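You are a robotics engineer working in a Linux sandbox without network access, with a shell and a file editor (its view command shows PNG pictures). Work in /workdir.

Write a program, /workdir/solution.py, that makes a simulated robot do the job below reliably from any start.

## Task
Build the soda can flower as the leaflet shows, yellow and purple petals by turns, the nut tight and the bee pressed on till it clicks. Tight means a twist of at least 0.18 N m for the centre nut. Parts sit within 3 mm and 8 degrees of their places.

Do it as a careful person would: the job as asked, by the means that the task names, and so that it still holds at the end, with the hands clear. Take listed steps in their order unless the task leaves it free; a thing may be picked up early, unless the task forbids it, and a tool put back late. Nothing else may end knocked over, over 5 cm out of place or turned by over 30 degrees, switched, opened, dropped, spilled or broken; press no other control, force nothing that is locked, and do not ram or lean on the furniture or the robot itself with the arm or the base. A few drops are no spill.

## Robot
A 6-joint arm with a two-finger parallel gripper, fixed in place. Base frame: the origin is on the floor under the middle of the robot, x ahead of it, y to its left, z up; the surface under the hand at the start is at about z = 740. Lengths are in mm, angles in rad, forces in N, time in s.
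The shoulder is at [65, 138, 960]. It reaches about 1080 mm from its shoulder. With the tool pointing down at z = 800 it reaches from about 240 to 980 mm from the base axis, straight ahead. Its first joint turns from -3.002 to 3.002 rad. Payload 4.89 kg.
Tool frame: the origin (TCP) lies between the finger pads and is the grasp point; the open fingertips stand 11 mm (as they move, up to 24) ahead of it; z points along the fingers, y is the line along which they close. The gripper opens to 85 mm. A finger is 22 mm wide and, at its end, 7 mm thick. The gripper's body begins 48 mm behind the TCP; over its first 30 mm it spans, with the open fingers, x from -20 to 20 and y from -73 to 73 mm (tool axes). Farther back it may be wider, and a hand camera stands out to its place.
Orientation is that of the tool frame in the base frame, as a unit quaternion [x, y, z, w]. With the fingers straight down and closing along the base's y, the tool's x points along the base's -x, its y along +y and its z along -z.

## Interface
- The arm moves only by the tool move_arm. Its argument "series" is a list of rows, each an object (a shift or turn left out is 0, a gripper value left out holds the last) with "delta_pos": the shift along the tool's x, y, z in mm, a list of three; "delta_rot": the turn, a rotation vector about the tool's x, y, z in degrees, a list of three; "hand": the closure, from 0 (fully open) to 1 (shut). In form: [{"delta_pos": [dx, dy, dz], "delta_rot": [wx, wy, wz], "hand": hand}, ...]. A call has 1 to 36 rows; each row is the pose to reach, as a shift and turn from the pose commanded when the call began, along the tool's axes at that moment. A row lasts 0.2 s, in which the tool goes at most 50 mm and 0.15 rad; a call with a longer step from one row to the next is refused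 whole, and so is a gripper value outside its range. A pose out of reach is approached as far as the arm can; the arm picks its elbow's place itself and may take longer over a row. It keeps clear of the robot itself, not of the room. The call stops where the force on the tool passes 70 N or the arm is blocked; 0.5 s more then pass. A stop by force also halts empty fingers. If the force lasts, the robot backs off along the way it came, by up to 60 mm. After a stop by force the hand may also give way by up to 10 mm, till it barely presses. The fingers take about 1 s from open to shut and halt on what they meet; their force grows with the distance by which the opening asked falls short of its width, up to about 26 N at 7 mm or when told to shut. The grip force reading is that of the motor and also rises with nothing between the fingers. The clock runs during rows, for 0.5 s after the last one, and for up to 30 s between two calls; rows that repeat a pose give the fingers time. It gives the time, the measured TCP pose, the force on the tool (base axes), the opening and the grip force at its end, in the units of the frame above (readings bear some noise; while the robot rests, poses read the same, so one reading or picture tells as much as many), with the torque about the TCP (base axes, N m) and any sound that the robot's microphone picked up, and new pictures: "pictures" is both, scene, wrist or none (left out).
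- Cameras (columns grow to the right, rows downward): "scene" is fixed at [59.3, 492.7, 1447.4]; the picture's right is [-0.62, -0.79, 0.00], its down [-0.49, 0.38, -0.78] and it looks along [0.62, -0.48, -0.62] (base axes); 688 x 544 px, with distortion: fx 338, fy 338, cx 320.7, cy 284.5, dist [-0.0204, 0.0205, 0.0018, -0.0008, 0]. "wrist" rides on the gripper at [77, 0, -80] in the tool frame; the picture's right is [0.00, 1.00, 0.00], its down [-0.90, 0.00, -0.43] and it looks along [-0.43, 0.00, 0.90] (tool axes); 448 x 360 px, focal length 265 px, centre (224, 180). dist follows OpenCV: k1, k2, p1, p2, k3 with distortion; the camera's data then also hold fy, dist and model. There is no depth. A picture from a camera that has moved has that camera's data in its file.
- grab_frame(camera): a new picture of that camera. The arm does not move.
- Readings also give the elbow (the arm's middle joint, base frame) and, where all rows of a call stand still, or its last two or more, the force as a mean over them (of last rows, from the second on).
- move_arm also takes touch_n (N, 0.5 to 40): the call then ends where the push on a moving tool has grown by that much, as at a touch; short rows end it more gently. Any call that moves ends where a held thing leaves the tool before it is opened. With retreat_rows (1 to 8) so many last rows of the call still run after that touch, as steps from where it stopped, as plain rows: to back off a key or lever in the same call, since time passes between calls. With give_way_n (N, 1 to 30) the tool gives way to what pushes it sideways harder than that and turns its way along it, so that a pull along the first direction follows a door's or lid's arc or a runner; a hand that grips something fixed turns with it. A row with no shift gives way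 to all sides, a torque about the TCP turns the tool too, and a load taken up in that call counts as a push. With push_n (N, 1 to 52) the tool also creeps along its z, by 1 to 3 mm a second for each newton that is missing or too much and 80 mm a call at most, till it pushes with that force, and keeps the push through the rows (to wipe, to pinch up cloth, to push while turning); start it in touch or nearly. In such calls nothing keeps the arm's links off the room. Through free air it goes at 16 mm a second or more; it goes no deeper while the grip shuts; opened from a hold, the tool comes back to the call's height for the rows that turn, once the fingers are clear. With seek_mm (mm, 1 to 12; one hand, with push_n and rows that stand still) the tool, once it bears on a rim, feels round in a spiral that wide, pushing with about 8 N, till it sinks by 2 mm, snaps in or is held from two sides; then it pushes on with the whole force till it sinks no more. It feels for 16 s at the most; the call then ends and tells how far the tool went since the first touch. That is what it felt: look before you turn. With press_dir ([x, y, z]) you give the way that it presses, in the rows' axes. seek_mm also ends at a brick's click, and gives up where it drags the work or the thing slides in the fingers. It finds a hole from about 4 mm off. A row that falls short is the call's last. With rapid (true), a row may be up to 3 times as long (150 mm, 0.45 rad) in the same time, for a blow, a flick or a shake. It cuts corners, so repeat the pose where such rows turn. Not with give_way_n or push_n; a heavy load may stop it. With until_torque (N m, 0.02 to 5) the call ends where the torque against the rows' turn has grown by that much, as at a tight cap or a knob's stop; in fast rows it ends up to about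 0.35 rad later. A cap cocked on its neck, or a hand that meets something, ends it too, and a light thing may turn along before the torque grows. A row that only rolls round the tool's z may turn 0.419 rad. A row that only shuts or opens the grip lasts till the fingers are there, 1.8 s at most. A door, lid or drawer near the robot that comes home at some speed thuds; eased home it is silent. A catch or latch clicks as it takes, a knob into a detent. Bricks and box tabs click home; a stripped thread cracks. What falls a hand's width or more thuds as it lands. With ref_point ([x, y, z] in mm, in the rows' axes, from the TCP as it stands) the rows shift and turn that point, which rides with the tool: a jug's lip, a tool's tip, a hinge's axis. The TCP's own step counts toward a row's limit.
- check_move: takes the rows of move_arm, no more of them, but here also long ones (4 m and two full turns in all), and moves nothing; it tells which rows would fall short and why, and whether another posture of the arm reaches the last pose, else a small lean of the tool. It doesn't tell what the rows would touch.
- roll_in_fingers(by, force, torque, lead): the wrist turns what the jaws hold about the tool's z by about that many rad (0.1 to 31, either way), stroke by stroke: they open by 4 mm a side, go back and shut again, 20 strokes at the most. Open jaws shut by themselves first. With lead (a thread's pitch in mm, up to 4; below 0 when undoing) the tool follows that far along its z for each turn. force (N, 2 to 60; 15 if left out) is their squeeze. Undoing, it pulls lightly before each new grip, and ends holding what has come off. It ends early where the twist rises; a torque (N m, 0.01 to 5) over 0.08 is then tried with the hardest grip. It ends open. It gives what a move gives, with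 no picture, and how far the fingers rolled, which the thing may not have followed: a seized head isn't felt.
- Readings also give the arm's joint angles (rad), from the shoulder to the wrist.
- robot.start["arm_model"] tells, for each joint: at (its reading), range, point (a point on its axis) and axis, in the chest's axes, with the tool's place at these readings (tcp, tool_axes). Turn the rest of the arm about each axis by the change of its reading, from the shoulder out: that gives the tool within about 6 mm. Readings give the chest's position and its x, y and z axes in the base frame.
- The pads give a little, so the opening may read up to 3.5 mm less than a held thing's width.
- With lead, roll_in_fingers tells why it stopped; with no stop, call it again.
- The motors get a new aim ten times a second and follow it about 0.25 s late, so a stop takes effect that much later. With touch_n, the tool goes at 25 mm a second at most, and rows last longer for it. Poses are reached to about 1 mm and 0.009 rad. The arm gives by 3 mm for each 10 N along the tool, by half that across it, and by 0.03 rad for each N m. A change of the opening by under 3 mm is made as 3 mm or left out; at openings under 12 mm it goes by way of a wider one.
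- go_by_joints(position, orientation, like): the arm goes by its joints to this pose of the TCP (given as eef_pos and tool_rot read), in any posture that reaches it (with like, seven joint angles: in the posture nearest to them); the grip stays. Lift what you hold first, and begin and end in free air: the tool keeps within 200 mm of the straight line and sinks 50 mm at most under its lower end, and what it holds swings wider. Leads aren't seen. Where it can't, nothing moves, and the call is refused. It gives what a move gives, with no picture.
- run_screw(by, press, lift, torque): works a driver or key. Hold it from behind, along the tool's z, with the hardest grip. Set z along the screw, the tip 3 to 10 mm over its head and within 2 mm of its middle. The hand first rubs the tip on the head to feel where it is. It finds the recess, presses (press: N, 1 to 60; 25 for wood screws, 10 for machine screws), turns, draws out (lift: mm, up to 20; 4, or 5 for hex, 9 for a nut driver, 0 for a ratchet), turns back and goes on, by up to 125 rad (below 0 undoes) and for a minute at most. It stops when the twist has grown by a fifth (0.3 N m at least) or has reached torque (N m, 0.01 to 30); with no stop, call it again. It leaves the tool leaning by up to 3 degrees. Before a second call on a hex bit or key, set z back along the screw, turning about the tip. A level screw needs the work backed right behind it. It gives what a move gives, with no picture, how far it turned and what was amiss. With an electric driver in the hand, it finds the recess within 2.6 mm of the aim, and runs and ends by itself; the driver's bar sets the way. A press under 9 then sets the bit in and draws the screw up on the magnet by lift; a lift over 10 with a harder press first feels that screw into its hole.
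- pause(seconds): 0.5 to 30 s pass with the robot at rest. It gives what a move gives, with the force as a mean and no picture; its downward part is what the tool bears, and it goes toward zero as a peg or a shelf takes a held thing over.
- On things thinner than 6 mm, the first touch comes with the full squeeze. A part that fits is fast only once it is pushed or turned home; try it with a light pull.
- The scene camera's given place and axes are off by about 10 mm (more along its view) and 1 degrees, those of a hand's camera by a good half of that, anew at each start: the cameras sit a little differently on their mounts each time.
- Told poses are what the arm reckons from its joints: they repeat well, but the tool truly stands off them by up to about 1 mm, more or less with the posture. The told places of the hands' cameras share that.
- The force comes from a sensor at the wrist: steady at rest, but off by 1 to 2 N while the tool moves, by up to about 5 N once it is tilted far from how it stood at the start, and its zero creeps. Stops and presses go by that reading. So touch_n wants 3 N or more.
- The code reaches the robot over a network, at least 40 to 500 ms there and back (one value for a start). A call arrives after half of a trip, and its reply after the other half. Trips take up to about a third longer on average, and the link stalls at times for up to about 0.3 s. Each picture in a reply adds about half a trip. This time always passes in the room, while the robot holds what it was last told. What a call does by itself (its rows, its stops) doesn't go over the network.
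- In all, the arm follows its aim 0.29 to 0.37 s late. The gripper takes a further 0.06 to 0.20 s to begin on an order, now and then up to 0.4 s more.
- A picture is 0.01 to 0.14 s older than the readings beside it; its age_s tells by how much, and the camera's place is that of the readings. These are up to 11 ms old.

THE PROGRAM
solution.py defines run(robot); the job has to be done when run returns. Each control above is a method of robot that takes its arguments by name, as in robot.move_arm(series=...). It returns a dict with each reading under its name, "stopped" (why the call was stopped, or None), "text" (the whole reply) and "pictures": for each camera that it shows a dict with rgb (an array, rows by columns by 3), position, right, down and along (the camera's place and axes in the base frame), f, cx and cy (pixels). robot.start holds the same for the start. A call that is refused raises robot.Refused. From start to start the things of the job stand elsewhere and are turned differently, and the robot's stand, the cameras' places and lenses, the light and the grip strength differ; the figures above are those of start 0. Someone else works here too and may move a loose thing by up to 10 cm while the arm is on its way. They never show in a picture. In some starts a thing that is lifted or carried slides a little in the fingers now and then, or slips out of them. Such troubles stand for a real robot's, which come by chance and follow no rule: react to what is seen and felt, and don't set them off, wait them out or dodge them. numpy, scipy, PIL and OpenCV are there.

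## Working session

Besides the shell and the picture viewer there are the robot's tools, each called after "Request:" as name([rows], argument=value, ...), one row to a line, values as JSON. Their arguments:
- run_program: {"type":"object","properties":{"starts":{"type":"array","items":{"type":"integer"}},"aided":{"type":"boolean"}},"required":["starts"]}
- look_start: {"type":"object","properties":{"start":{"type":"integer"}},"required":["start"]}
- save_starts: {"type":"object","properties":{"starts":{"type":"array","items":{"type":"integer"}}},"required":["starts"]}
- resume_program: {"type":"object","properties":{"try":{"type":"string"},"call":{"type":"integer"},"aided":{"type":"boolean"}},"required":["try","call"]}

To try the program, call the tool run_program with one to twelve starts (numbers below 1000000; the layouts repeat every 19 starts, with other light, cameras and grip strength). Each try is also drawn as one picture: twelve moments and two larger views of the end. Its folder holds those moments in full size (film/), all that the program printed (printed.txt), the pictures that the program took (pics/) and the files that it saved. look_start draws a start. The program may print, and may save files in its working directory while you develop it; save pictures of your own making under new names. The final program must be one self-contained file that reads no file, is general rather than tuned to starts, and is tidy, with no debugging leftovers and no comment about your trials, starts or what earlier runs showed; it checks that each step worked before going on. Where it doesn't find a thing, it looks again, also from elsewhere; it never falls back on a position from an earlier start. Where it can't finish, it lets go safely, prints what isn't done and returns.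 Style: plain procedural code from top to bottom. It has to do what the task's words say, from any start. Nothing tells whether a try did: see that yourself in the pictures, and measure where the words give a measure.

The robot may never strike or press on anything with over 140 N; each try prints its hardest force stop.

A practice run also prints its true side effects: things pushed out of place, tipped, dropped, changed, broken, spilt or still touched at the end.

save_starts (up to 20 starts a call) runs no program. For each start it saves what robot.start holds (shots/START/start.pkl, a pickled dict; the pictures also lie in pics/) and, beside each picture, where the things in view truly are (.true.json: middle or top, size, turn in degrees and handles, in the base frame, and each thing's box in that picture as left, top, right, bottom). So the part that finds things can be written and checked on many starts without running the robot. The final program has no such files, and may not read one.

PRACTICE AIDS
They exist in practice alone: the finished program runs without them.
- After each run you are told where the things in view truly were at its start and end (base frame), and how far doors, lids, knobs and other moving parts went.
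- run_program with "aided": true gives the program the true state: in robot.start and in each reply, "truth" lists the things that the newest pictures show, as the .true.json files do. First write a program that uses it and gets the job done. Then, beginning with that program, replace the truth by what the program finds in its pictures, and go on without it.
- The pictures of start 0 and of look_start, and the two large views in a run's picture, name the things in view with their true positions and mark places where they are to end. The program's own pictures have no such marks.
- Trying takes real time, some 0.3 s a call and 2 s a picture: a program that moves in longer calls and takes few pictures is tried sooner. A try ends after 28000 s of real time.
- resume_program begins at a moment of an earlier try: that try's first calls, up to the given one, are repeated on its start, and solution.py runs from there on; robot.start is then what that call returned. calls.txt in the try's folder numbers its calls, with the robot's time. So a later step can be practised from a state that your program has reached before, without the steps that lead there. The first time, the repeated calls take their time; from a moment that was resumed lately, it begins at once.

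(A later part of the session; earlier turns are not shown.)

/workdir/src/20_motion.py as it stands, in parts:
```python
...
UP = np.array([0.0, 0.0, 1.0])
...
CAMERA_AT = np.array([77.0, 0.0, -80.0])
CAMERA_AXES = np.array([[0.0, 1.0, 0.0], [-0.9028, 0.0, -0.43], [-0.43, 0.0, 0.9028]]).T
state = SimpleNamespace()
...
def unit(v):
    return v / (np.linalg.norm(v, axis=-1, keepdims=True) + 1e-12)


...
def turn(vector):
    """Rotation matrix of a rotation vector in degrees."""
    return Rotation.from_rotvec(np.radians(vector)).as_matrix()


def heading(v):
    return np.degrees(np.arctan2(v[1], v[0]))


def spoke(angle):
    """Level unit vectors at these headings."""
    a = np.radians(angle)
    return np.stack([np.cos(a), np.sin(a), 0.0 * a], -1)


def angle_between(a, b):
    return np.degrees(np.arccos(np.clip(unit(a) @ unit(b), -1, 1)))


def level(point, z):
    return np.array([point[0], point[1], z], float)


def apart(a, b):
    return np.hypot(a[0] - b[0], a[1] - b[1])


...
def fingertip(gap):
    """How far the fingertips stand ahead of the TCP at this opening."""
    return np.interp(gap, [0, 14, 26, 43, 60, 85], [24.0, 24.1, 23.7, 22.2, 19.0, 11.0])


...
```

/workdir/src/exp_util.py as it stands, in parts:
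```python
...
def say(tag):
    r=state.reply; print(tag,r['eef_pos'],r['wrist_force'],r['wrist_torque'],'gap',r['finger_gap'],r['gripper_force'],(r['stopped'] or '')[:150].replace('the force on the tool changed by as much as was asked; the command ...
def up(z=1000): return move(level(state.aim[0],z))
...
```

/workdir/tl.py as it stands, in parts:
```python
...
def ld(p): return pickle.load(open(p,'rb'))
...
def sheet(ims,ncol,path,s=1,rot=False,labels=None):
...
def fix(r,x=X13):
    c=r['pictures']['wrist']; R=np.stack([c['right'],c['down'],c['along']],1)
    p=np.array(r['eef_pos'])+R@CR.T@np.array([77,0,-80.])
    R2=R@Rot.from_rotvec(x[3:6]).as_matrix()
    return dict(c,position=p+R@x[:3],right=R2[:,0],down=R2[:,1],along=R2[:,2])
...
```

View /workdir/v/a.png

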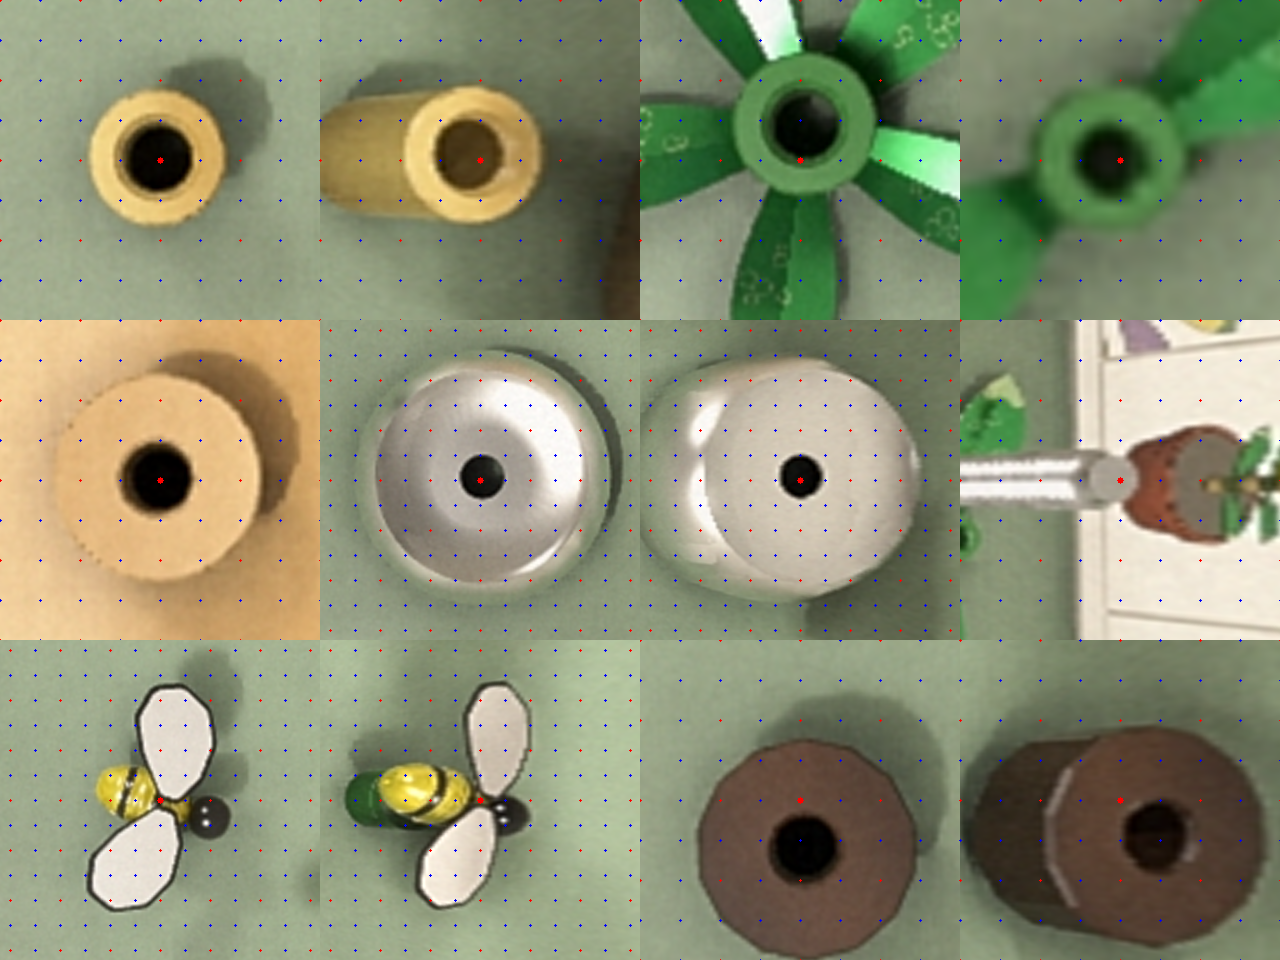

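```bash
cd /workdir && cat > src/30_vision.py <<'E'
# ---------------------------------------------------------------- pictures

# Colours as (log red/green, log blue/green, log green), each relative to the table top.
PALETTE = {
    "table": [(0.0, 0.0, 0.1), (0.0, -0.01, -0.35), (0.01, -0.01, -0.8)],
    "white": [(0.11, 0.11, 0.3)],
    "grey": [(0.125, 0.08, -0.15), (0.13, 0.08, -0.55)],
    "wood": [(0.25, -0.17, 0.15), (0.31, -0.33, -0.3), (0.2, -0.42, -0.45)],
    "yellow": [(0.2, -1.2, -0.1), (0.13, -0.62, 0.25)],
    "green": [(-0.62, -0.46, -0.2), (-0.4, -0.25, -0.9), (-0.3, -0.27, 0.0)],
    "purple": [(0.45, 0.65, -0.85), (0.3, 0.42, 0.0)],
    "brown": [(0.33, 0.0, -0.85), (0.27, -0.08, -1.25)],
    "clay": [(0.62, -0.3, -0.2)],
    "black": [(0.12, 0.08, -1.55)],
}
COLOURS = list(PALETTE) + ["hidden"]
HIDDEN = len(PALETTE)


def log_colours(rgb):
    red, green, blue = cv2.split(np.log(rgb.astype(np.float32) + 12))
    return cv2.merge([red - green, blue - green, green])


def table_tint(pictures):
    """The commonest greenish tint in the pictures."""
    tints = np.concatenate([log_colours(rgb[:220:4, ::4]).reshape(-1, 3)[:, :2] for rgb in pictures])
    tint = np.median(tints[(tints[:, 0] < 0) & (tints[:, 1] < 0.05)], 0)
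    return np.median(tints[np.linalg.norm(tints - tint, axis=1) < 0.06], 0)


def colour_labels(rgb):
    colours = log_colours(cv2.GaussianBlur(rgb, (0, 0), 0.6))
    colours[..., :2] -= state.tint
    table = np.hypot(colours[..., 0], colours[..., 1]) < 0.06
    colours[..., 2] -= np.percentile(colours[table, 2], 60) if table.sum() > 500 else np.log(170)
    scale = np.float32([1.0, 0.6, 0.25])
    samples = np.float32([sample for name in PALETTE for sample in PALETTE[name]]) * scale
    owner = np.uint8([index for index, name in enumerate(PALETTE) for _ in PALETTE[name]])
    nearness = (colours * scale).reshape(-1, 3) @ samples.T - (samples ** 2).sum(1) / 2
    return owner[nearness.argmax(1)].reshape(rgb.shape[:2])


def take_view(reply):
    """The wrist picture of a reply, with its colour labels and the pose of tool and camera."""
    picture = reply["pictures"]["wrist"]
    told = np.column_stack([picture["right"], picture["down"], picture["along"]])
    view = SimpleNamespace(p=np.array(reply["eef_pos"], float), R=Rotation.from_matrix(told @ CAMERA_AXES.T).as_matrix(),
                           gap=reply["finger_gap"], f=picture["f"], middle=np.array([picture["cx"], picture["cy"]]),
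                           smooth=cv2.GaussianBlur(picture["rgb"].astype(np.float32), (0, 0), 0.7),
                           labels=colour_labels(picture["rgb"]))
    place_camera(view, state.mount)
    half, tip = view.gap / 2, fingertip(view.gap)
    for side in (-1, 1):
        corners = [(x, side * y, z) for x in (-12, 12) for y, z in
                   [(half - 0.7, tip + 1), (half + 8.5, tip + 1), (half + 15, tip - 22), (half + 27, tip - 50), (half - 0.7, tip - 50)]]
        pixels = np.round(project(view, view.p + np.array(corners) @ view.R.T)).astype(np.int32)
        cv2.fillConvexPoly(view.labels, cv2.convexHull(pixels), HIDDEN)
    view.labels[[0, -1]] = view.labels[:, [0, -1]] = HIDDEN
    return view


def place_camera(view, mount):
    """Sets the view's camera by the mount's error: a shift and a turn in the camera's own axes."""
    axes = view.R @ CAMERA_AXES
    view.eye = view.p + view.R @ CAMERA_AT + axes @ mount[:3]
    view.axes = axes @ turn(mount[3:])


def project(view, points):
    local = (points - view.eye) @ view.axes
    return view.middle + view.f * local[..., :2] / np.maximum(local[..., 2:], 1.0)


def on_level(view, pixels, z):
    """Where the lines of sight through these pixels meet the height z."""
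    rays = np.insert((pixels - view.middle) / view.f, 2, 1.0, axis=-1) @ view.axes.T
    return view.eye + rays * (z - view.eye[2]) / np.minimum(rays[..., 2:], -0.05)


def labels_at(view, points):
    pixels = (project(view, points) + 0.5).astype(np.int32)
    rows, columns = view.labels.shape
    return view.labels[pixels[..., 1].clip(0, rows - 1), pixels[..., 0].clip(0, columns - 1)]


def among(labels, names):
    return np.isin(np.arange(len(COLOURS)), [COLOURS.index(name) for name in names.split()])[labels]


def disc(radius):
    return cv2.getStructuringElement(cv2.MORPH_ELLIPSE, (2 * radius + 1, 2 * radius + 1))


def blobs(view, names, z, least, most):
    """Middles of the patches of these colours that cover so many square mm at the height z."""
    mask = cv2.morphologyEx(among(view.labels, names).astype(np.uint8), cv2.MORPH_OPEN, np.ones((2, 2), np.uint8))
    found = []
    for contour in cv2.findContours(mask, cv2.RETR_LIST, cv2.CHAIN_APPROX_SIMPLE)[0]:
        if len(contour) > 2 and cv2.contourArea(contour, oriented=True) < 0:
            rim = on_level(view, cv2.convexHull(contour)[:, 0].astype(float), z)
            moments = cv2.moments(rim[:, :2].astype(np.float32))
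            if least < moments["m00"] < most:
                found.append([moments["m10"] / moments["m00"], moments["m01"] / moments["m00"], z])
    return found


# ---------------------------------------------------------------- fitting shapes to pictures

def colour_match(marks, positions, rotations, views):
    """For each pose, how well every group of marked points shows its colours: 0 to 1."""
    score = np.ones(len(positions))
    for points, names in marks:
        world = points @ rotations.transpose(0, 2, 1) + positions[:, None]
        labels = np.concatenate([labels_at(view, world) for view in views], 1)
        seen = np.maximum((labels != HIDDEN).sum(1), 0.5 * len(points))
        score *= 0.03 + 0.97 * among(labels, names).sum(1) / seen
    return score ** (1 / len(marks))


def pose_match(marks, pose, views):
    return colour_match(marks, pose[0][None], pose[1][None], views)[0]


def search_pose(marks, guesses, views, spread, frame=np.eye(3), tries=160):
    """Random search round the best guess; spread holds three shifts and three turns in the frame's axes."""
    positions, rotations = np.array([g[0] for g in guesses]), np.array([g[1] for g in guesses])
    best = colour_match(marks, positions, rotations, views).argmax()
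    p, R = positions[best], rotations[best]
    random = np.random.default_rng(0)
    for share in (1.0, 0.7, 0.45, 0.3, 0.18):
        steps = random.normal(size=(tries, 6)) * spread * share
        steps[0] = 0
        steps = (steps.reshape(-1, 3) @ frame.T).reshape(-1, 6)
        scores = colour_match(marks, p + steps[:, :3], turn(steps[:, 3:]) @ R, views)
        step = steps[scores >= max(np.sort(scores)[-8], scores.max() - 0.04)].mean(0)
        p, R = p + step[:3], turn(step[3:]) @ R
    return pose_match(marks, (p, R), views), (p, R)


def edges_near(view, points, tangents, reach):
    """The strongest edge within reach pixels across each point: its pixel, normal and weight."""
    pixels = project(view, points)
    normals = unit(project(view, points + 0.1 * tangents) - pixels)[:, ::-1] * [-1, 1]
    steps = np.arange(-reach - 1, reach + 1.01, 0.25)
    grid = (pixels[:, None] + normals[:, None] * steps[:, None]).astype(np.float32)
    profile = cv2.remap(view.smooth, grid[..., 0], grid[..., 1], cv2.INTER_CUBIC)
    slope, steps = np.linalg.norm(profile[:, 8:] - profile[:, :-8], axis=2), steps[4:-4]
    peak = (slope * np.exp(-(steps / reach) ** 2 / 2)).argmax(1)
    strength = slope[np.arange(len(peak)), peak]
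    crest = (abs(steps - steps[peak][:, None]) <= 1) * np.maximum(slope - 0.6 * strength[:, None], 0) + 1e-9
    offset = (crest * steps).sum(1) / crest.sum(1)
    weight = np.clip((strength - 8) / 35, 0, 1) * (abs(steps[peak]) < reach)
    return pixels + normals * offset[:, None], normals, weight


def visible_outline(outline, pose, view):
    """Points and tangents of the outline, in the base frame, that the fingers leave in view."""
    p, R = pose
    points, tangents = outline(R.T @ (view.eye - p))
    points, tangents = points @ R.T + p, tangents @ R.T
    seen = labels_at(view, points) != HIDDEN
    return points[seen], tangents[seen]


def fit_pose(outline, guess, views, spread, frame=np.eye(3), reaches=(4, 3, 2, 1.5)):
    """Fits the outline to the edges in the views; gives the share of it that lies on an edge, and the pose."""
    prior = np.kron(np.eye(2), frame) * spread
    x, pose, share = np.zeros(6), guess, 0.0
    for reach in reaches:
        rows, errors, weights = [], [], []
        for view in views:
            points, tangents = visible_outline(outline, pose, view)
            if len(points):
                pixels, normals, weight = edges_near(view, points, tangents, reach)
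                here = project(view, points)
                pull = np.stack([((project(view, points + 0.01 * e) - here) * normals).sum(1) * 100 for e in np.eye(3)], 1)
                rows.append(np.hstack([pull, np.radians(np.cross(points - pose[0], pull))]) @ prior)
                errors.append(((pixels - here) * normals).sum(1))
                weights.append(weight)
        if sum(map(len, rows)) < 12:
            return 0.0, guess
        rows, weights = np.vstack(rows), np.concatenate(weights)
        targets = np.concatenate(errors) + rows @ x
        for scale in (reach / 2, reach / 3, reach / 4, reach / 4):
            trust = weights / (1 + ((targets - rows @ x) / scale) ** 2)
            x = np.linalg.solve(rows.T * trust @ rows + np.eye(6), rows.T @ (trust * targets))
        step = prior @ x
        pose = guess[0] + step[:3], turn(step[3:]) @ guess[1]
        share = np.mean((abs(targets - rows @ x) < 0.9) & (weights > 0.15))
    return share, pose


E
cat > src/40_parts.py <<'E'
# ---------------------------------------------------------------- shapes of the parts
# A ring part's origin is the middle of its underside. A petal's origin is the foot of its
# knob, with z up the knob and x towards the blade.

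TABLE_Z, STEM_TOP, HUB_THICK, SLOT_RADIUS = 740.0, 934.0, 14.0, 44.0
KNOB_RADIUS, KNOB_HEIGHT = 6.3, 16.7
BLADE_X = [7, 14, 22, 30, 38, 46, 54, 60, 65, 68]
BLADE_HALF = [4.63, 7.97, 11.56, 14.43, 15.95, 15.56, 13.01, 9.31, 5.0, 1.91]
BLADE_Z = [2.92, 5.35, 8.06, 10.6, 12.67, 14.22, 15.17, 15.52, 15.7, 15.41]


def ring(radius, z, count=12, first=0.0):
    return radius * spoke(first + np.arange(count) * 360 / count) + z * UP


def arms(radii, z, count):
    return np.vstack([ring(radius, z, count) for radius in radii])


def arc(radius, z, angles):
    return radius * spoke(angles) + z * UP, spoke(angles + 90)


def circle(radius, z, count=28):
    return arc(radius, z, np.arange(count) * 360 / count)


def flanks(radius, heights, eye):
    """The two sides of an upright cylinder as the eye sees them."""
    aside = np.degrees(np.arccos(min(1.0, radius / np.hypot(eye[0], eye[1]))))
    points = np.array([radius * spoke(heading(eye) + s * aside) + z * UP for s in (-1, 1) for z in heights])
    return points, np.tile(UP, (len(points), 1))


def joined(*curves):
    return np.vstack([c[0] for c in curves]), np.vstack([c[1] for c in curves])


def blade(xs, across, margin=0.0):
    """Points on a petal's blade; across runs from -1 to 1."""
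    return np.array([[x, a * (np.interp(x, BLADE_X, BLADE_HALF) + margin), np.interp(x, BLADE_X, BLADE_Z)]
                     for x in xs for a in across])


def petal_outline(eye):
    xs = np.linspace(10, 64, 19)
    rim = blade(xs, (-1, 1))
    far_top = arc(KNOB_RADIUS - 0.2, KNOB_HEIGHT - 0.2, heading(-eye) + np.linspace(-70, 70, 11))
    near_foot = arc(KNOB_RADIUS, 0.0, heading(eye) + np.linspace(-60, 60, 7))
    return joined((rim, unit(blade(xs + 2, (-1, 1)) - blade(xs - 2, (-1, 1)))), far_top, near_foot,
                  flanks(KNOB_RADIUS, np.linspace(3, 15, 7), eye))


def slot_outline(index):
    out, along = spoke(36 * index), spoke(36 * index + 90)
    points = [(SLOT_RADIUS + r) * out + s * 2.9 * along for r in (-2.5, 0, 2.5) for s in (-1, 1)]
    points += [(SLOT_RADIUS + r) * out + s * along for r in (-5.2, 5.2) for s in (-0.7, 0.7)]
    return np.array(points) + (HUB_THICK - 0.5) * UP, np.array([out] * 6 + [along] * 4)


def hub_outline(eye, free=range(10)):
    rim = arc(54.2, HUB_THICK, np.array([36.0 * index + d for index in free for d in (-13, -5, 5, 13)]))
    return joined(rim, *[slot_outline(index) for index in free])


def wing_points(grow, count):
    a = np.radians(np.arange(count) * 360 / count)
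    return np.vstack([np.column_stack([-1.0 + grow * 7.0 * np.cos(a), side * (12.2 + grow * 10.8 * np.sin(a)),
                                       27.4 + 0 * a]) for side in (-1, 1)])


def bee_outline(eye):
    points = wing_points(1.0, 20)
    tangents = np.vstack([np.roll(wing, 1, 0) - np.roll(wing, -1, 0) for wing in np.split(points, 2)])
    return points, unit(tangents)


def stand_outline(eye):
    return joined(circle(66.0, 54.0, 48), circle(57.0, 53.0, 32))


def stem_outline(eye):
    top = STEM_TOP - TABLE_Z
    return joined(flanks(4.0, top - np.arange(3, 28, 2), eye), arc(3.2, top, heading(-eye) + np.linspace(-50, 50, 7)))


KNOB_MARKS = np.vstack([ring(3.5, z, 4) for z in (4, 9, 14)])
ANY_BUT = {name: " ".join(other for other in PALETTE if other != name) for name in PALETTE}


def petal_marks(colour, tip):
    return [(KNOB_MARKS, "brown black"),
            (blade((20, 27, 34, 41, 48, 54), (-0.7, -0.25, 0.25, 0.7)), colour + " white"),
            (blade((20, 27, 34, 41, 48, 54), (-0.7, 0.7)), colour),
            (blade((16, 24, 32, 40, 48, 56, 63), (-1, 1), 3.5), ANY_BUT[colour])]


# marks: groups of points with the colours they show. seed: colours, height and area of the patch
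# that gives a part away. period: the turn after which it looks the same. width, opening, tips: how
# it is gripped. bulk: spheres (x, y, z, radius) that cover it.
SHAPES = {
    "spacer": SimpleNamespace(
        marks=[(ring(7, 16), "wood yellow"), (ring(1.2, 15, 4), "black brown"), (ring(19, 8), "table")],
        outline=lambda eye: joined(circle(8.5, 16), circle(4.4, 15, 16)), seed=("wood yellow", 9, 120, 700),
        period=0, height=16, width=16.5, opening=34, tips=5, bulk=[(0, 0, 8, 11)]),
    "leaves": SimpleNamespace(
        marks=[(np.array([(s * x, y, 7) for s in (-1, 1) for x in (30, 40, 50) for y in (-6, 0, 6)]), "green white"),
               (ring(7.2, 12), "green"), (ring(1.2, 11, 4), "black brown"),
               (np.array([(x, s * y, 7) for s in (-1, 1) for x, y in ((-45, 21), (-18, 16), (0, 19), (18, 16), (45, 21))]), "table")],
        outline=lambda eye: joined(circle(9, 12), circle(4.4, 11, 16)), seed=("green white", 8, 1500, 4200),
        period=180, height=12, width=17.9, opening=34, tips=4, bulk=[(x, 0, 6, 14) for x in range(-56, 57, 16)]),
    "calyx": SimpleNamespace(
        marks=[(arms((17, 23, 29), 9, 5), "green white"), (ring(7.2, 16), "green"), (ring(1.2, 15, 4), "black brown"),
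               (np.vstack([ring(30, 9, 5, 36), ring(48, 9, 10)]), "table")],
        outline=lambda eye: joined(circle(9, 16), circle(4.4, 15, 16)), seed=("green white", 9, 1500, 4800),
        period=72, height=16, width=17.7, opening=32, tips=8, bulk=[(*point, 13) for point in arms((10, 28), 6, 5)]),
    "hub": SimpleNamespace(
        marks=[(np.vstack([ring(28, 14), ring(46, 14, 10, 18)]), "wood yellow white"),
               (arms((42, 44, 46), 13.5, 10), "black brown"), (ring(66, 7, 16), ANY_BUT["wood"])],
        outline=hub_outline, seed=("wood", 12, 7500, 13000),
        period=36, height=26, width=26, opening=42, tips=16, bulk=[(*point, 13) for point in arms((15, 42), 8, 12)]),
    "dome": SimpleNamespace(
        marks=[(arms((9, 17), 14, 8), "white grey"), (ring(1.2, 13.6, 4), "black brown"), (ring(35, 8, 16), "table")],
        outline=lambda eye: joined(circle(4.4, 13.6), circle(21.5, 16)), seed=("white grey", 12, 1100, 3200),
        period=0, height=16, width=52, opening=68, tips=6, bulk=[(*point, 13) for point in ring(15, 8, 6)]),
    "nut": SimpleNamespace(
        marks=[(ring(10, 14), "brown"), (ring(1.2, 13.5, 4), "black brown"), (ring(23, 8, 16), "table")],
        outline=lambda eye: joined(circle(13.7, 14, 36), circle(4.2, 14, 16)), seed=("brown black", 9, 450, 1300),
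        period=0, height=14, width=27.5, opening=44, tips=3.5, bulk=[(0, 0, 7, 15)]),
    "bee": SimpleNamespace(
        marks=[(wing_points(0.55, 8), "white"), (ring(1.8, 21, 5) + [11.6, 0, 0], "black brown"),
               (ring(1.8, 21, 5) + [-9.5, 0, 0], "yellow wood"), (ring(34, 20, 16), "table")],
        outline=bee_outline, seed=("white yellow", 26, 120, 1300),
        period=360, height=29, width=47.6, opening=66, tips=12, bulk=[(0, y, 22, 12) for y in (-13, 0, 13)] + [(0, 0, 8, 10)]),
    "stand": SimpleNamespace(
        marks=[(ring(61.5, 54, 24), "clay"), (arms((25, 45), 52, 8), "grey")],
        outline=stand_outline, seed=("clay", 50, 11000, 20000), period=0),
}
for colour, tip_colour in (("yellow", "green"), ("purple", "wood")):
    SHAPES[colour] = SimpleNamespace(
        marks=petal_marks(colour, tip_colour), outline=petal_outline, seed=("brown", 24, 50, 520), width=12.7, opening=22,
        bulk=[(0, 0, 9, 8), (0, 0, -6, 6)] + [(*point, 6) for point in blade(range(16, 68, 10), (-0.6, 0.6))])


E
cat > dev.py <<'E'
import glob,sys,time,pickle
for f in sorted(glob.glob('/workdir/src/[0-9]*.py')): exec(compile(open(f).read(),f,'exec'))
from tl import ld,sheet
PAL=np.uint8([(120,150,120),(255,255,255),(160,160,170),(230,180,120),(255,240,0),(0,200,0),(170,0,220),(110,50,20),(255,90,40),(0,0,0),(0,0,120)])
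def load(s,names=None):
    R=[ld(f'/workdir/data/{s}/s{k}.pkl') for k in range(15)]
    state.tint=table_tint([r['pictures']['wrist']['rgb'] for r in R[:10]]); state.mount=np.zeros(6)
    state.shoulder=np.array([60,0,960.])
    return [take_view(r) for r in R]
def rgb(v): return v.smooth.clip(0,255).astype(np.uint8)
def crop(v,p,outl=(),half=60,s=3,img=None):
    c=project(v,np.array(p,float)); im=cv2.getRectSubPix(rgb(v) if img is None else img,(2*half,2*half),tuple(map(float,c)))
    im=cv2.resize(im,None,fx=s,fy=s,interpolation=cv2.INTER_CUBIC)
    for o,pose in outl:
        for u,w in (project(v,visible_outline(o,pose,v)[0])-c+half)*s-.5: cv2.circle(im,(int(round(u)),int(round(w))),1,(255,0,0),-1)
    return im
E
python3 - <<'E'
exec(open('/workdir/dev.py').read())
ims=[]
for s,k in ((0,7),(1,8),(6,7),(18,8),(0,12),(8,12)):
    t=time.time();V=load(s);print(time.time()-t,state.tint)
    ims+= [rgb(V[k]),PAL[V[k].labels]]
sheet(ims,4,'/workdir/v/a.png',1,True)
E
```

```text
0.301802396774292 [-0.11947393 -0.16660404]
0.25381970405578613 [-0.05826902 -0.203228  ]
0.21593546867370605 [-0.14818048 -0.08206511]
0.20579767227172852 [-0.10648346 -0.15104008]
0.21101045608520508 [-0.11947393 -0.16660404]
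0.2059488296508789 [-0.06942844 -0.19370699]
```

View /workdir/v/a.png

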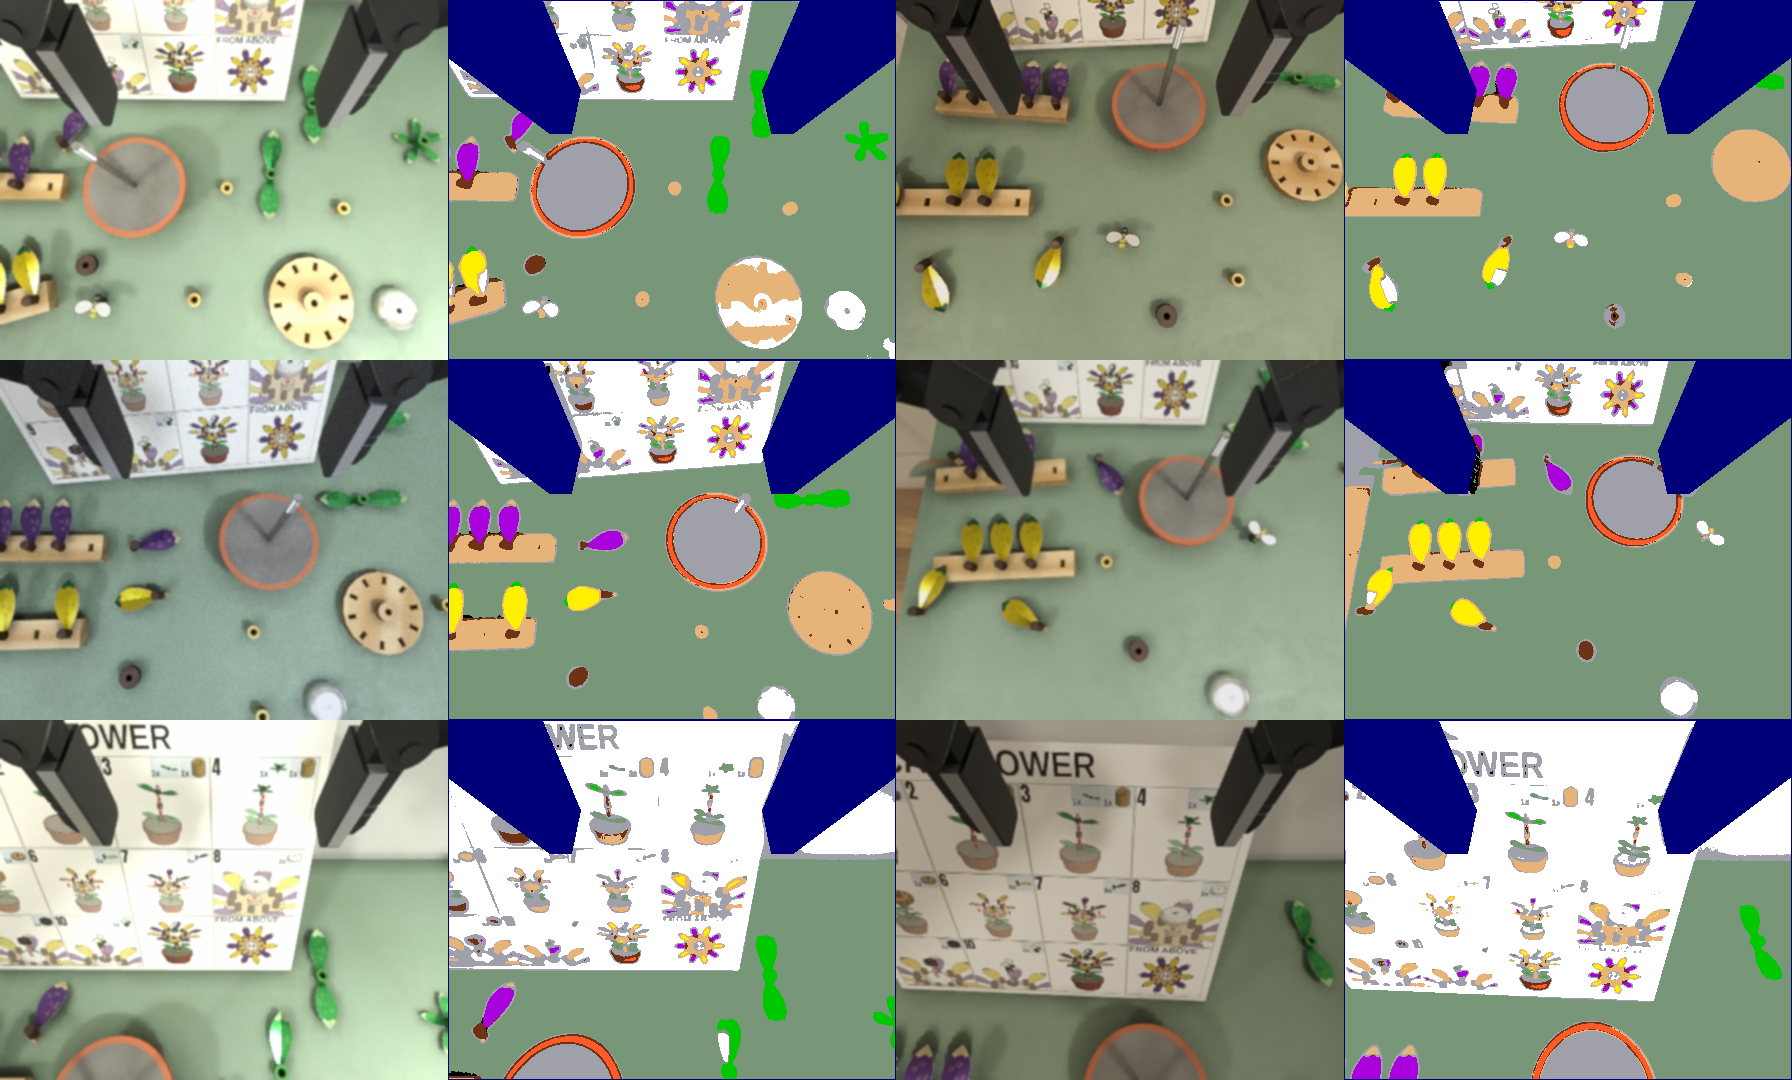

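```bash
cd /workdir && python3 - <<'E'
s=open('src/30_vision.py').read()
s=s.replace('''COLOURS = list(PALETTE) + ["hidden"]
HIDDEN = len(PALETTE)
''','''FLAGS = {name: 1 << index for index, name in enumerate([*PALETTE, "dark", "hidden"])}
HIDDEN = FLAGS["hidden"]
''')
s=s.replace('''def colour_labels(rgb):
    colours''','''def colour_labels(rgb):
    """Flags each pixel with its nearest colour, and as dark where it is darker than all round it."""
    colours''')
s=s.replace('''    owner = np.uint8([index for index, name in enumerate(PALETTE) for _ in PALETTE[name]])
''','''    owner = np.uint16([FLAGS[name] for name in PALETTE for _ in PALETTE[name]])
''')
s=s.replace('''    return owner[nearness.argmax(1)].reshape(rgb.shape[:2])
''','''    light = cv2.GaussianBlur(rgb.max(2), (0, 0), 0.6)
    dark = light < 0.68 * cv2.morphologyEx(light, cv2.MORPH_CLOSE, disc(13))
    return owner[nearness.argmax(1)].reshape(rgb.shape[:2]) | np.uint16(FLAGS["dark"]) * dark
''')
s=s.replace('''    return np.isin(np.arange(len(COLOURS)), [COLOURS.index(name) for name in names.split()])[labels]''','''    return labels & sum(FLAGS[name] for name in names.split()) > 0''')
s=s.replace('''"brown": [(0.33, 0.0, -0.85), (0.27, -0.08, -1.25)],''','''"brown": [(0.35, 0.0, -0.85), (0.25, 0.05, -0.7), (0.26, -0.05, -1.2)],''')
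s=s.replace('''"grey": [(0.125, 0.08, -0.15), (0.13, 0.08, -0.55)],''','''"grey": [(0.125, 0.08, -0.15), (0.12, 0.08, -0.5)],''')
s=s.replace('''"wood": [(0.25, -0.17, 0.15),''','''"wood": [(0.25, -0.17, 0.15), (0.17, -0.06, 0.25),''')
s=s.replace('''[(half - 0.7, tip + 1), (half + 8.5, tip + 1), (half + 15, tip - 22), (half + 27, tip - 50), (half - 0.7, tip - 50)]]''','''[(half - 0.7, tip + 1), (half + 8.5, tip + 1), (half + 20, tip - 50), (half - 0.7, tip - 50)]]''')
open('src/30_vision.py','w').write(s)
s=open('src/40_parts.py').read()
s=s.replace('4), "black brown")','4), "dark")').replace('10), "black brown")','10), "dark")').replace('[11.6, 0, 0], "black brown")','[11.6, 0, 0], "dark")')
s=s.replace('seed=("wood", 12, 7500','seed=("wood white", 12, 7500')
open('src/40_parts.py','w').write(s)
s=open('dev.py').read()
s=s.replace("def load(","def pal(v):\n    l=v.labels; im=PAL[np.log2(np.maximum(l&1023,1)).astype(int)].copy(); im[l&1024>0]//=2; im[l==HIDDEN]=(0,0,120); return im\ndef load(")
open('dev.py','w').write(s)
E
cat > src/50_survey.py <<'E'
# ---------------------------------------------------------------- finding the parts

CELL = 6.0
GRID = np.stack(np.meshgrid(np.arange(180, 1230, CELL), np.arange(-860, 600, CELL), [TABLE_Z], indexing="ij"), -1)[:, :, 0]
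NEEDED = {"stand": 1, "hub": 1, "spacer": 3, "leaves": 2, "calyx": 1, "dome": 1, "nut": 1, "bee": 1, "yellow": 5, "purple": 5}
PETALS = ("yellow", "purple")
FLAT = np.array([1.0, 1.0, 0.0, 0.0, 0.0, 1.0])


def cell_of(point):
    index = np.round((np.asarray(point)[:2] - GRID[0, 0, :2]) / CELL).astype(int)
    return tuple(np.clip(index, 0, np.array(GRID.shape[:2]) - 1))


def morph(mask, operation, radius):
    return cv2.morphologyEx(mask.astype(np.uint8), operation, disc(round(radius / CELL))) > 0


def map_table(views):
    """Maps where the table is, where it is bare, and where wood, paper or something big stands on it."""
    labels = np.array([labels_at(view, GRID) for view in views])
    seen = np.maximum((labels != HIDDEN).sum(0), 1)
    bare = morph(among(labels, "table").sum(0) > 0.2 * seen, cv2.MORPH_OPEN, 6)
    _, patches, stats, _ = cv2.connectedComponentsWithStats(bare.astype(np.uint8))
    bare = patches == 1 + stats[1:, cv2.CC_STAT_AREA].argmax()
    top = cv2.fillConvexPoly(np.zeros(bare.shape, np.uint8), cv2.convexHull(cv2.findNonZero(bare.astype(np.uint8))), 1) > 0
    covered = ~morph(bare, cv2.MORPH_OPEN, 12)
    big = morph(covered & top, cv2.MORPH_OPEN, 80)
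    state.table = SimpleNamespace(top=top, bare=bare, big=morph(big, cv2.MORPH_DILATE, 30) & covered,
                                  wood=among(labels, "wood").sum(0) > 0.5 * seen,
                                  white=among(labels, "white grey").sum(0) > 0.5 * seen)


def views_of(point, views, count=4):
    """The nearest views that show the point and what is round it."""
    showing = [view for view in views if np.mean(labels_at(view, point + ring(25, 0, 6)) != HIDDEN) > 0.8]
    return sorted(showing, key=lambda view: np.linalg.norm(view.eye - point))[:count]


def seeds_for(kind, views):
    """Places on the table where patches of the part's colour lie."""
    names, height, least, most = SHAPES[kind].seed
    near_table = morph(state.table.top, cv2.MORPH_DILATE, 24) & ~state.table.big
    points = [np.array(point) for view in views for point in blobs(view, names, TABLE_Z + height, least, most)
              if near_table[cell_of(point)] and angle_between(view.eye - point, UP) < 50]
    seeds = []
    while points:
        near = np.linalg.norm(np.array(points)[:, None] - points, axis=2) < 8 + np.sqrt(least) / 6
        group = near[near.sum(1).argmax()]
        seeds.append(np.array(points)[group].mean(0))
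        points = [point for point, taken in zip(points, group) if not taken]
    return seeds


def petal_pose(knob, yaw, pitch, roll=0.0):
    """Pose of a petal whose knob has its middle at this point."""
    R = turn([0, 0, yaw]) @ turn([0, pitch, 0]) @ turn([roll, 0, 0])
    return knob - R[:, 2] * KNOB_HEIGHT / 2, R


def search_part(kind, seed, views):
    """The best match for a part near the seed, from the colours alone."""
    shape = SHAPES[kind]
    if kind in PETALS:
        spots = [level(seed, TABLE_Z + z) + shift for z in (20, 29) for shift in [0 * UP, *ring(4, 0, 4)]]
        guesses = [petal_pose(spot, yaw, pitch) for spot in spots for yaw in range(0, 360, 12) for pitch in (3, 22, 45)]
        return search_pose(shape.marks, guesses, views, [2.5, 2.5, 2.5, 6, 6, 5])
    spots = [level(seed, TABLE_Z) + shift for shift in [0 * UP, *ring(4, 0, 6), *ring(9, 0, 10)]]
    guesses = [(spot, turn([0, 0, yaw])) for spot in spots for yaw in np.arange(0, shape.period or 1, 3 if kind == "hub" else 12)]
    return search_pose(shape.marks, guesses, views, FLAT * [3, 3, 0, 0, 0, 5 if shape.period else 0])


def find_parts(kind, views, least=0.6):
    """All parts of a kind that the views show, the surest first."""
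    found = []
    for seed in seeds_for(kind, views):
        near = views_of(seed, views)
        if near:
            score, pose = search_part(kind, seed, near)
            found.append(SimpleNamespace(kind=kind, score=score, pose=pose))
    parts = []
    for part in sorted(found, key=lambda part: -part.score):
        if part.score > least and all(apart(part.pose[0], other.pose[0]) > 18 for other in parts):
            parts.append(part)
    return parts


# ---------------------------------------------------------------- calibration

def calibrate(views, hub):
    """Finds how the camera really sits on the hand from the hub's slots, seen from all sides."""
    def hub_pose(x):
        return hub.pose[0] + [x[6], x[7], 0.0], turn([0, 0, x[8]]) @ hub.pose[1]

    points, tangents = hub_outline(UP)
    sightings = []
    for view in views:
        score, pose = search_part("hub", hub.pose[0], [view])
        share, (p, R) = fit_pose(hub_outline, pose, [view], [5, 5, 15, 1, 1, 3], reaches=(2.5, 2, 1.5))
        if score > 0.6 and share > 0.6:
            R = R @ turn([0, 0, -36 * round(heading(hub.pose[1].T @ R[:, 0]) / 36)])
            pixels, normals, weight = edges_near(view, points @ R.T + p, tangents @ R.T, 1.5)
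            sightings.append((view, pixels, normals, weight * (labels_at(view, points @ R.T + p) != HIDDEN)))

    def misfit(x):
        p, R = hub_pose(x)
        errors = [x[:6] / [8, 8, 12, 0.7, 0.7, 0.7]]
        for view, pixels, normals, weight in sightings:
            place_camera(view, x[:6])
            errors.append(((project(view, points @ R.T + p) - pixels) * normals).sum(1) * weight)
        return np.concatenate(errors)

    result = least_squares(misfit, np.r_[state.mount, 0, 0, 0], loss="soft_l1", f_scale=0.5)
    state.mount, hub.pose = result.x[:6], hub_pose(result.x)
    return len(sightings), np.median(abs(result.fun))


E
cat > t1.py <<'E'
exec(open('/workdir/dev.py').read())
np.set_printoptions(precision=2,suppress=True,linewidth=200)
out={}
for s in map(int,sys.argv[1:]) if sys.argv[1:] else range(19):
    t=time.time(); V=load(s); map_table(V)
    hub=find_parts('hub',V,0.3)[0]
    H=[take_view(ld(f'data/{s}/h{j}.pkl')) for j in range(3)]
    r=calibrate(H+views_of(hub.pose[0],V,5),hub)
    for v in V: place_camera(v,state.mount)
    map_table(V)
    T=ld(f'data/{s}/T.pkl'); th=[t for t in T if 'hub' in t['name']][0]
    print(s,r[0],round(r[1],2),state.mount,hub.pose[0][:2]-th['centre'][:2],end=' ')
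    F={}
    for k,n in NEEDED.items():
        P=find_parts(k,V,0.3); F[k]=P
        sc=[p.score for p in P]+[0]*9
        print(k[:3],'%d/%d'%(100*sc[n-1],100*sc[n]),end=' ')
    print(round(time.time()-t,1))
    out[s]=(state.mount.copy(),F)
pickle.dump(out,open('found.pkl','wb'))
E
python3 t1.py
```

```text
0 8 0.25 [-3.28  3.16  4.29  0.3  -0.07 -0.31] [ 0.42 -0.79] sta 93/0 hub 100/52 spa 100/55 lea 100/61 cal 100/73 dom 100/66 nut 100/80 bee 100/68 yel 92/55 pur 74/63 4.3
1 8 0.16 [ 0.13 -3.01  1.77  0.13 -0.05 -0.31] [-0.21  1.  ] sta 98/0 hub 100/57 spa 100/74 lea 100/69 cal 100/76 dom 100/77 nut 100/50 bee 100/54 yel 92/64 pur 100/0 5.3
2 8 0.19 [-4.12 -3.21  6.63  0.23 -0.45 -0.5 ] [-0.92 -0.79] sta 98/0 hub 100/59 spa 100/63 lea 100/69 cal 100/76 dom 100/95 nut 100/64 bee 100/69 yel 92/59 pur 98/62 6.1
3 8 0.16 [  1.42   0.22 -10.99  -0.04   0.27  -0.2 ] [0.12 0.35] sta 98/0 hub 100/59 spa 100/70 lea 99/64 cal 100/74 dom 100/68 nut 100/80 bee 100/73 yel 87/48 pur 99/68 5.3
4 8 0.2 [ 3.25  2.24  0.11  0.02 -0.25 -0.24] [-0.26  0.45] sta 97/0 hub 100/57 spa 100/66 lea 91/64 cal 100/76 dom 100/64 nut 100/44 bee 100/65 yel 90/72 pur 99/76 5.3
5 8 0.2 [ 1.36  1.05  0.87  0.01 -0.2  -0.28] [-0.17 -0.12] sta 98/0 hub 100/59 spa 100/75 lea 100/62 cal 100/73 dom 100/72 nut 100/80 bee 100/56 yel 92/66 pur 67/52 5.3
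6 8 0.2 [ 2.4  -4.29 -4.15 -0.34 -0.29  0.56] [-0.98  0.03] sta 97/0 hub 100/57 spa 100/71 lea 100/67 cal 100/76 dom 91/64 nut 100/69 bee 100/65 yel 95/72 pur 98/72 5.3
7 7 0.17 [ -2.36  -0.08 -13.26  -0.2   -0.54   0.3 ] [ 0.28 -0.35] sta 97/0 hub 100/55 spa 100/75 lea 100/71 cal 100/76 dom 100/75 nut 100/63 bee 100/84 yel 90/79 pur 96/55 5.2
8 7 0.19 [-1.35  2.25  1.47  0.07 -0.18 -0.  ] [-0.33  0.25] sta 95/0 hub 100/54 spa 100/61 lea 100/64 cal 99/77 dom 100/64 nut 100/69 bee 100/62 yel 92/74 pur 99/71 4.5
9 8 0.16 [-0.49 -1.02 12.88  0.52 -0.16  0.3 ] [-0.11 -0.77] sta 98/0 hub 100/68 spa 100/65 lea 100/68 cal 100/83 dom 100/78 nut 100/58 bee 100/64 yel 82/67 pur 100/69 4.7
10 8 0.19 [-2.71  4.93 -3.83  0.13  0.05 -0.27] [-0.24  0.54] sta 92/0 hub 100/65 spa 100/55 lea 100/62 cal 100/75 dom 100/70 nut 100/70 bee 100/62 yel 94/64 pur 97/63 6.5
11 5 0.2 [ 6.96  3.72  2.68  0.49 -0.14 -0.01] [-0.47 -0.32] sta 98/0 hub 100/61 spa 100/70 lea 100/64 cal 100/75 dom 100/74 nut 100/69 bee 96/64 yel 91/73 pur 73/72 4.7
12 8 0.18 [-5.16 -1.81 -9.28  0.27  0.13  0.46] [-0.35 -0.87] sta 97/0 hub 100/63 spa 93/71 lea 98/64 cal 96/75 dom 100/75 nut 100/46 bee 100/67 yel 97/44 pur 100/40 6.0
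13 8 0.16 [-0.54  2.72 12.62 -0.28 -0.4   0.03] [-0.67  0.43] sta 98/0 hub 100/60 spa 96/52 lea 100/66 cal 94/75 dom 100/66 nut 100/81 bee 100/54 yel 95/60 pur 98/74 5.2
14 8 0.17 [  5.05   0.11 -13.42   0.01   0.26  -0.32] [-0.88  0.81] sta 94/0 hub 97/55 spa 100/74 lea 97/67 cal 98/75 dom 96/77 nut 100/80 bee 99/58 yel 57/56 pur 94/48 6.3
15 8 0.23 [ 8.75 -1.66  5.96  0.06  0.34  0.26] [-0.12 -0.27] sta 98/0 hub 100/62 spa 100/63 lea 99/66 cal 100/75 dom 100/70 nut 100/66 bee 100/89 yel 99/75 pur 100/54 6.3
16 8 0.16 [ 1.28 -1.24  0.75  0.18  0.04 -0.56] [-0.79 -0.64] sta 98/0 hub 100/69 spa 100/68 lea 100/66 cal 100/79 dom 100/95 nut 91/67 bee 100/89 yel 95/75 pur 99/72 5.7
17 8 0.19 [ 0.03  4.87  2.3  -0.31 -0.07 -0.1 ] [ 0.33 -0.21] sta 98/0 hub 100/66 spa 100/72 lea 100/63 cal 99/76 dom 100/69 nut 100/80 bee 95/67 yel 93/63 pur 100/61 6.3
18 7 0.19 [ 4.57  4.68 -3.44 -0.2  -0.16 -0.01] [-0.63 -0.29] sta 97/0 hub 100/52 spa 100/76 lea 100/70 cal 100/75 dom 91/66 nut 100/62 bee 100/57 yel 97/69 pur 59/49 5.5
```

```bash
cd /workdir && cat > t2.py <<'E'
exec(open('/workdir/dev.py').read())
out=ld('found.pkl'); ims=[];lab=[]
for s,(m,F) in out.items():
    V=None
    for k,P in F.items():
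        for i,p in enumerate(P):
            if (i<NEEDED[k] and p.score<(0.91 if k in PETALS else .92)) or (i>=NEEDED[k] and p.score>(0.74 if k in PETALS else .83)):
                if V is None:
                    V=load(s)
                    for v in V: place_camera(v,m)
                v=views_of(p.pose[0],V)[0]
                c=p.pose[0]+(p.pose[1]@[25,0,8] if k in PETALS else 0)
                ims.append(np.vstack([crop(v,c,[(SHAPES[k].outline,p.pose)],40,2),crop(v,c,[],40,2,pal(v))])); lab.append('%d %s%d %.2f'%(s,k[:3],i,p.score))
sheet(ims,10,'v/a.png',1,False,lab)
E
python3 t2.py
```

```text
(no output)
```

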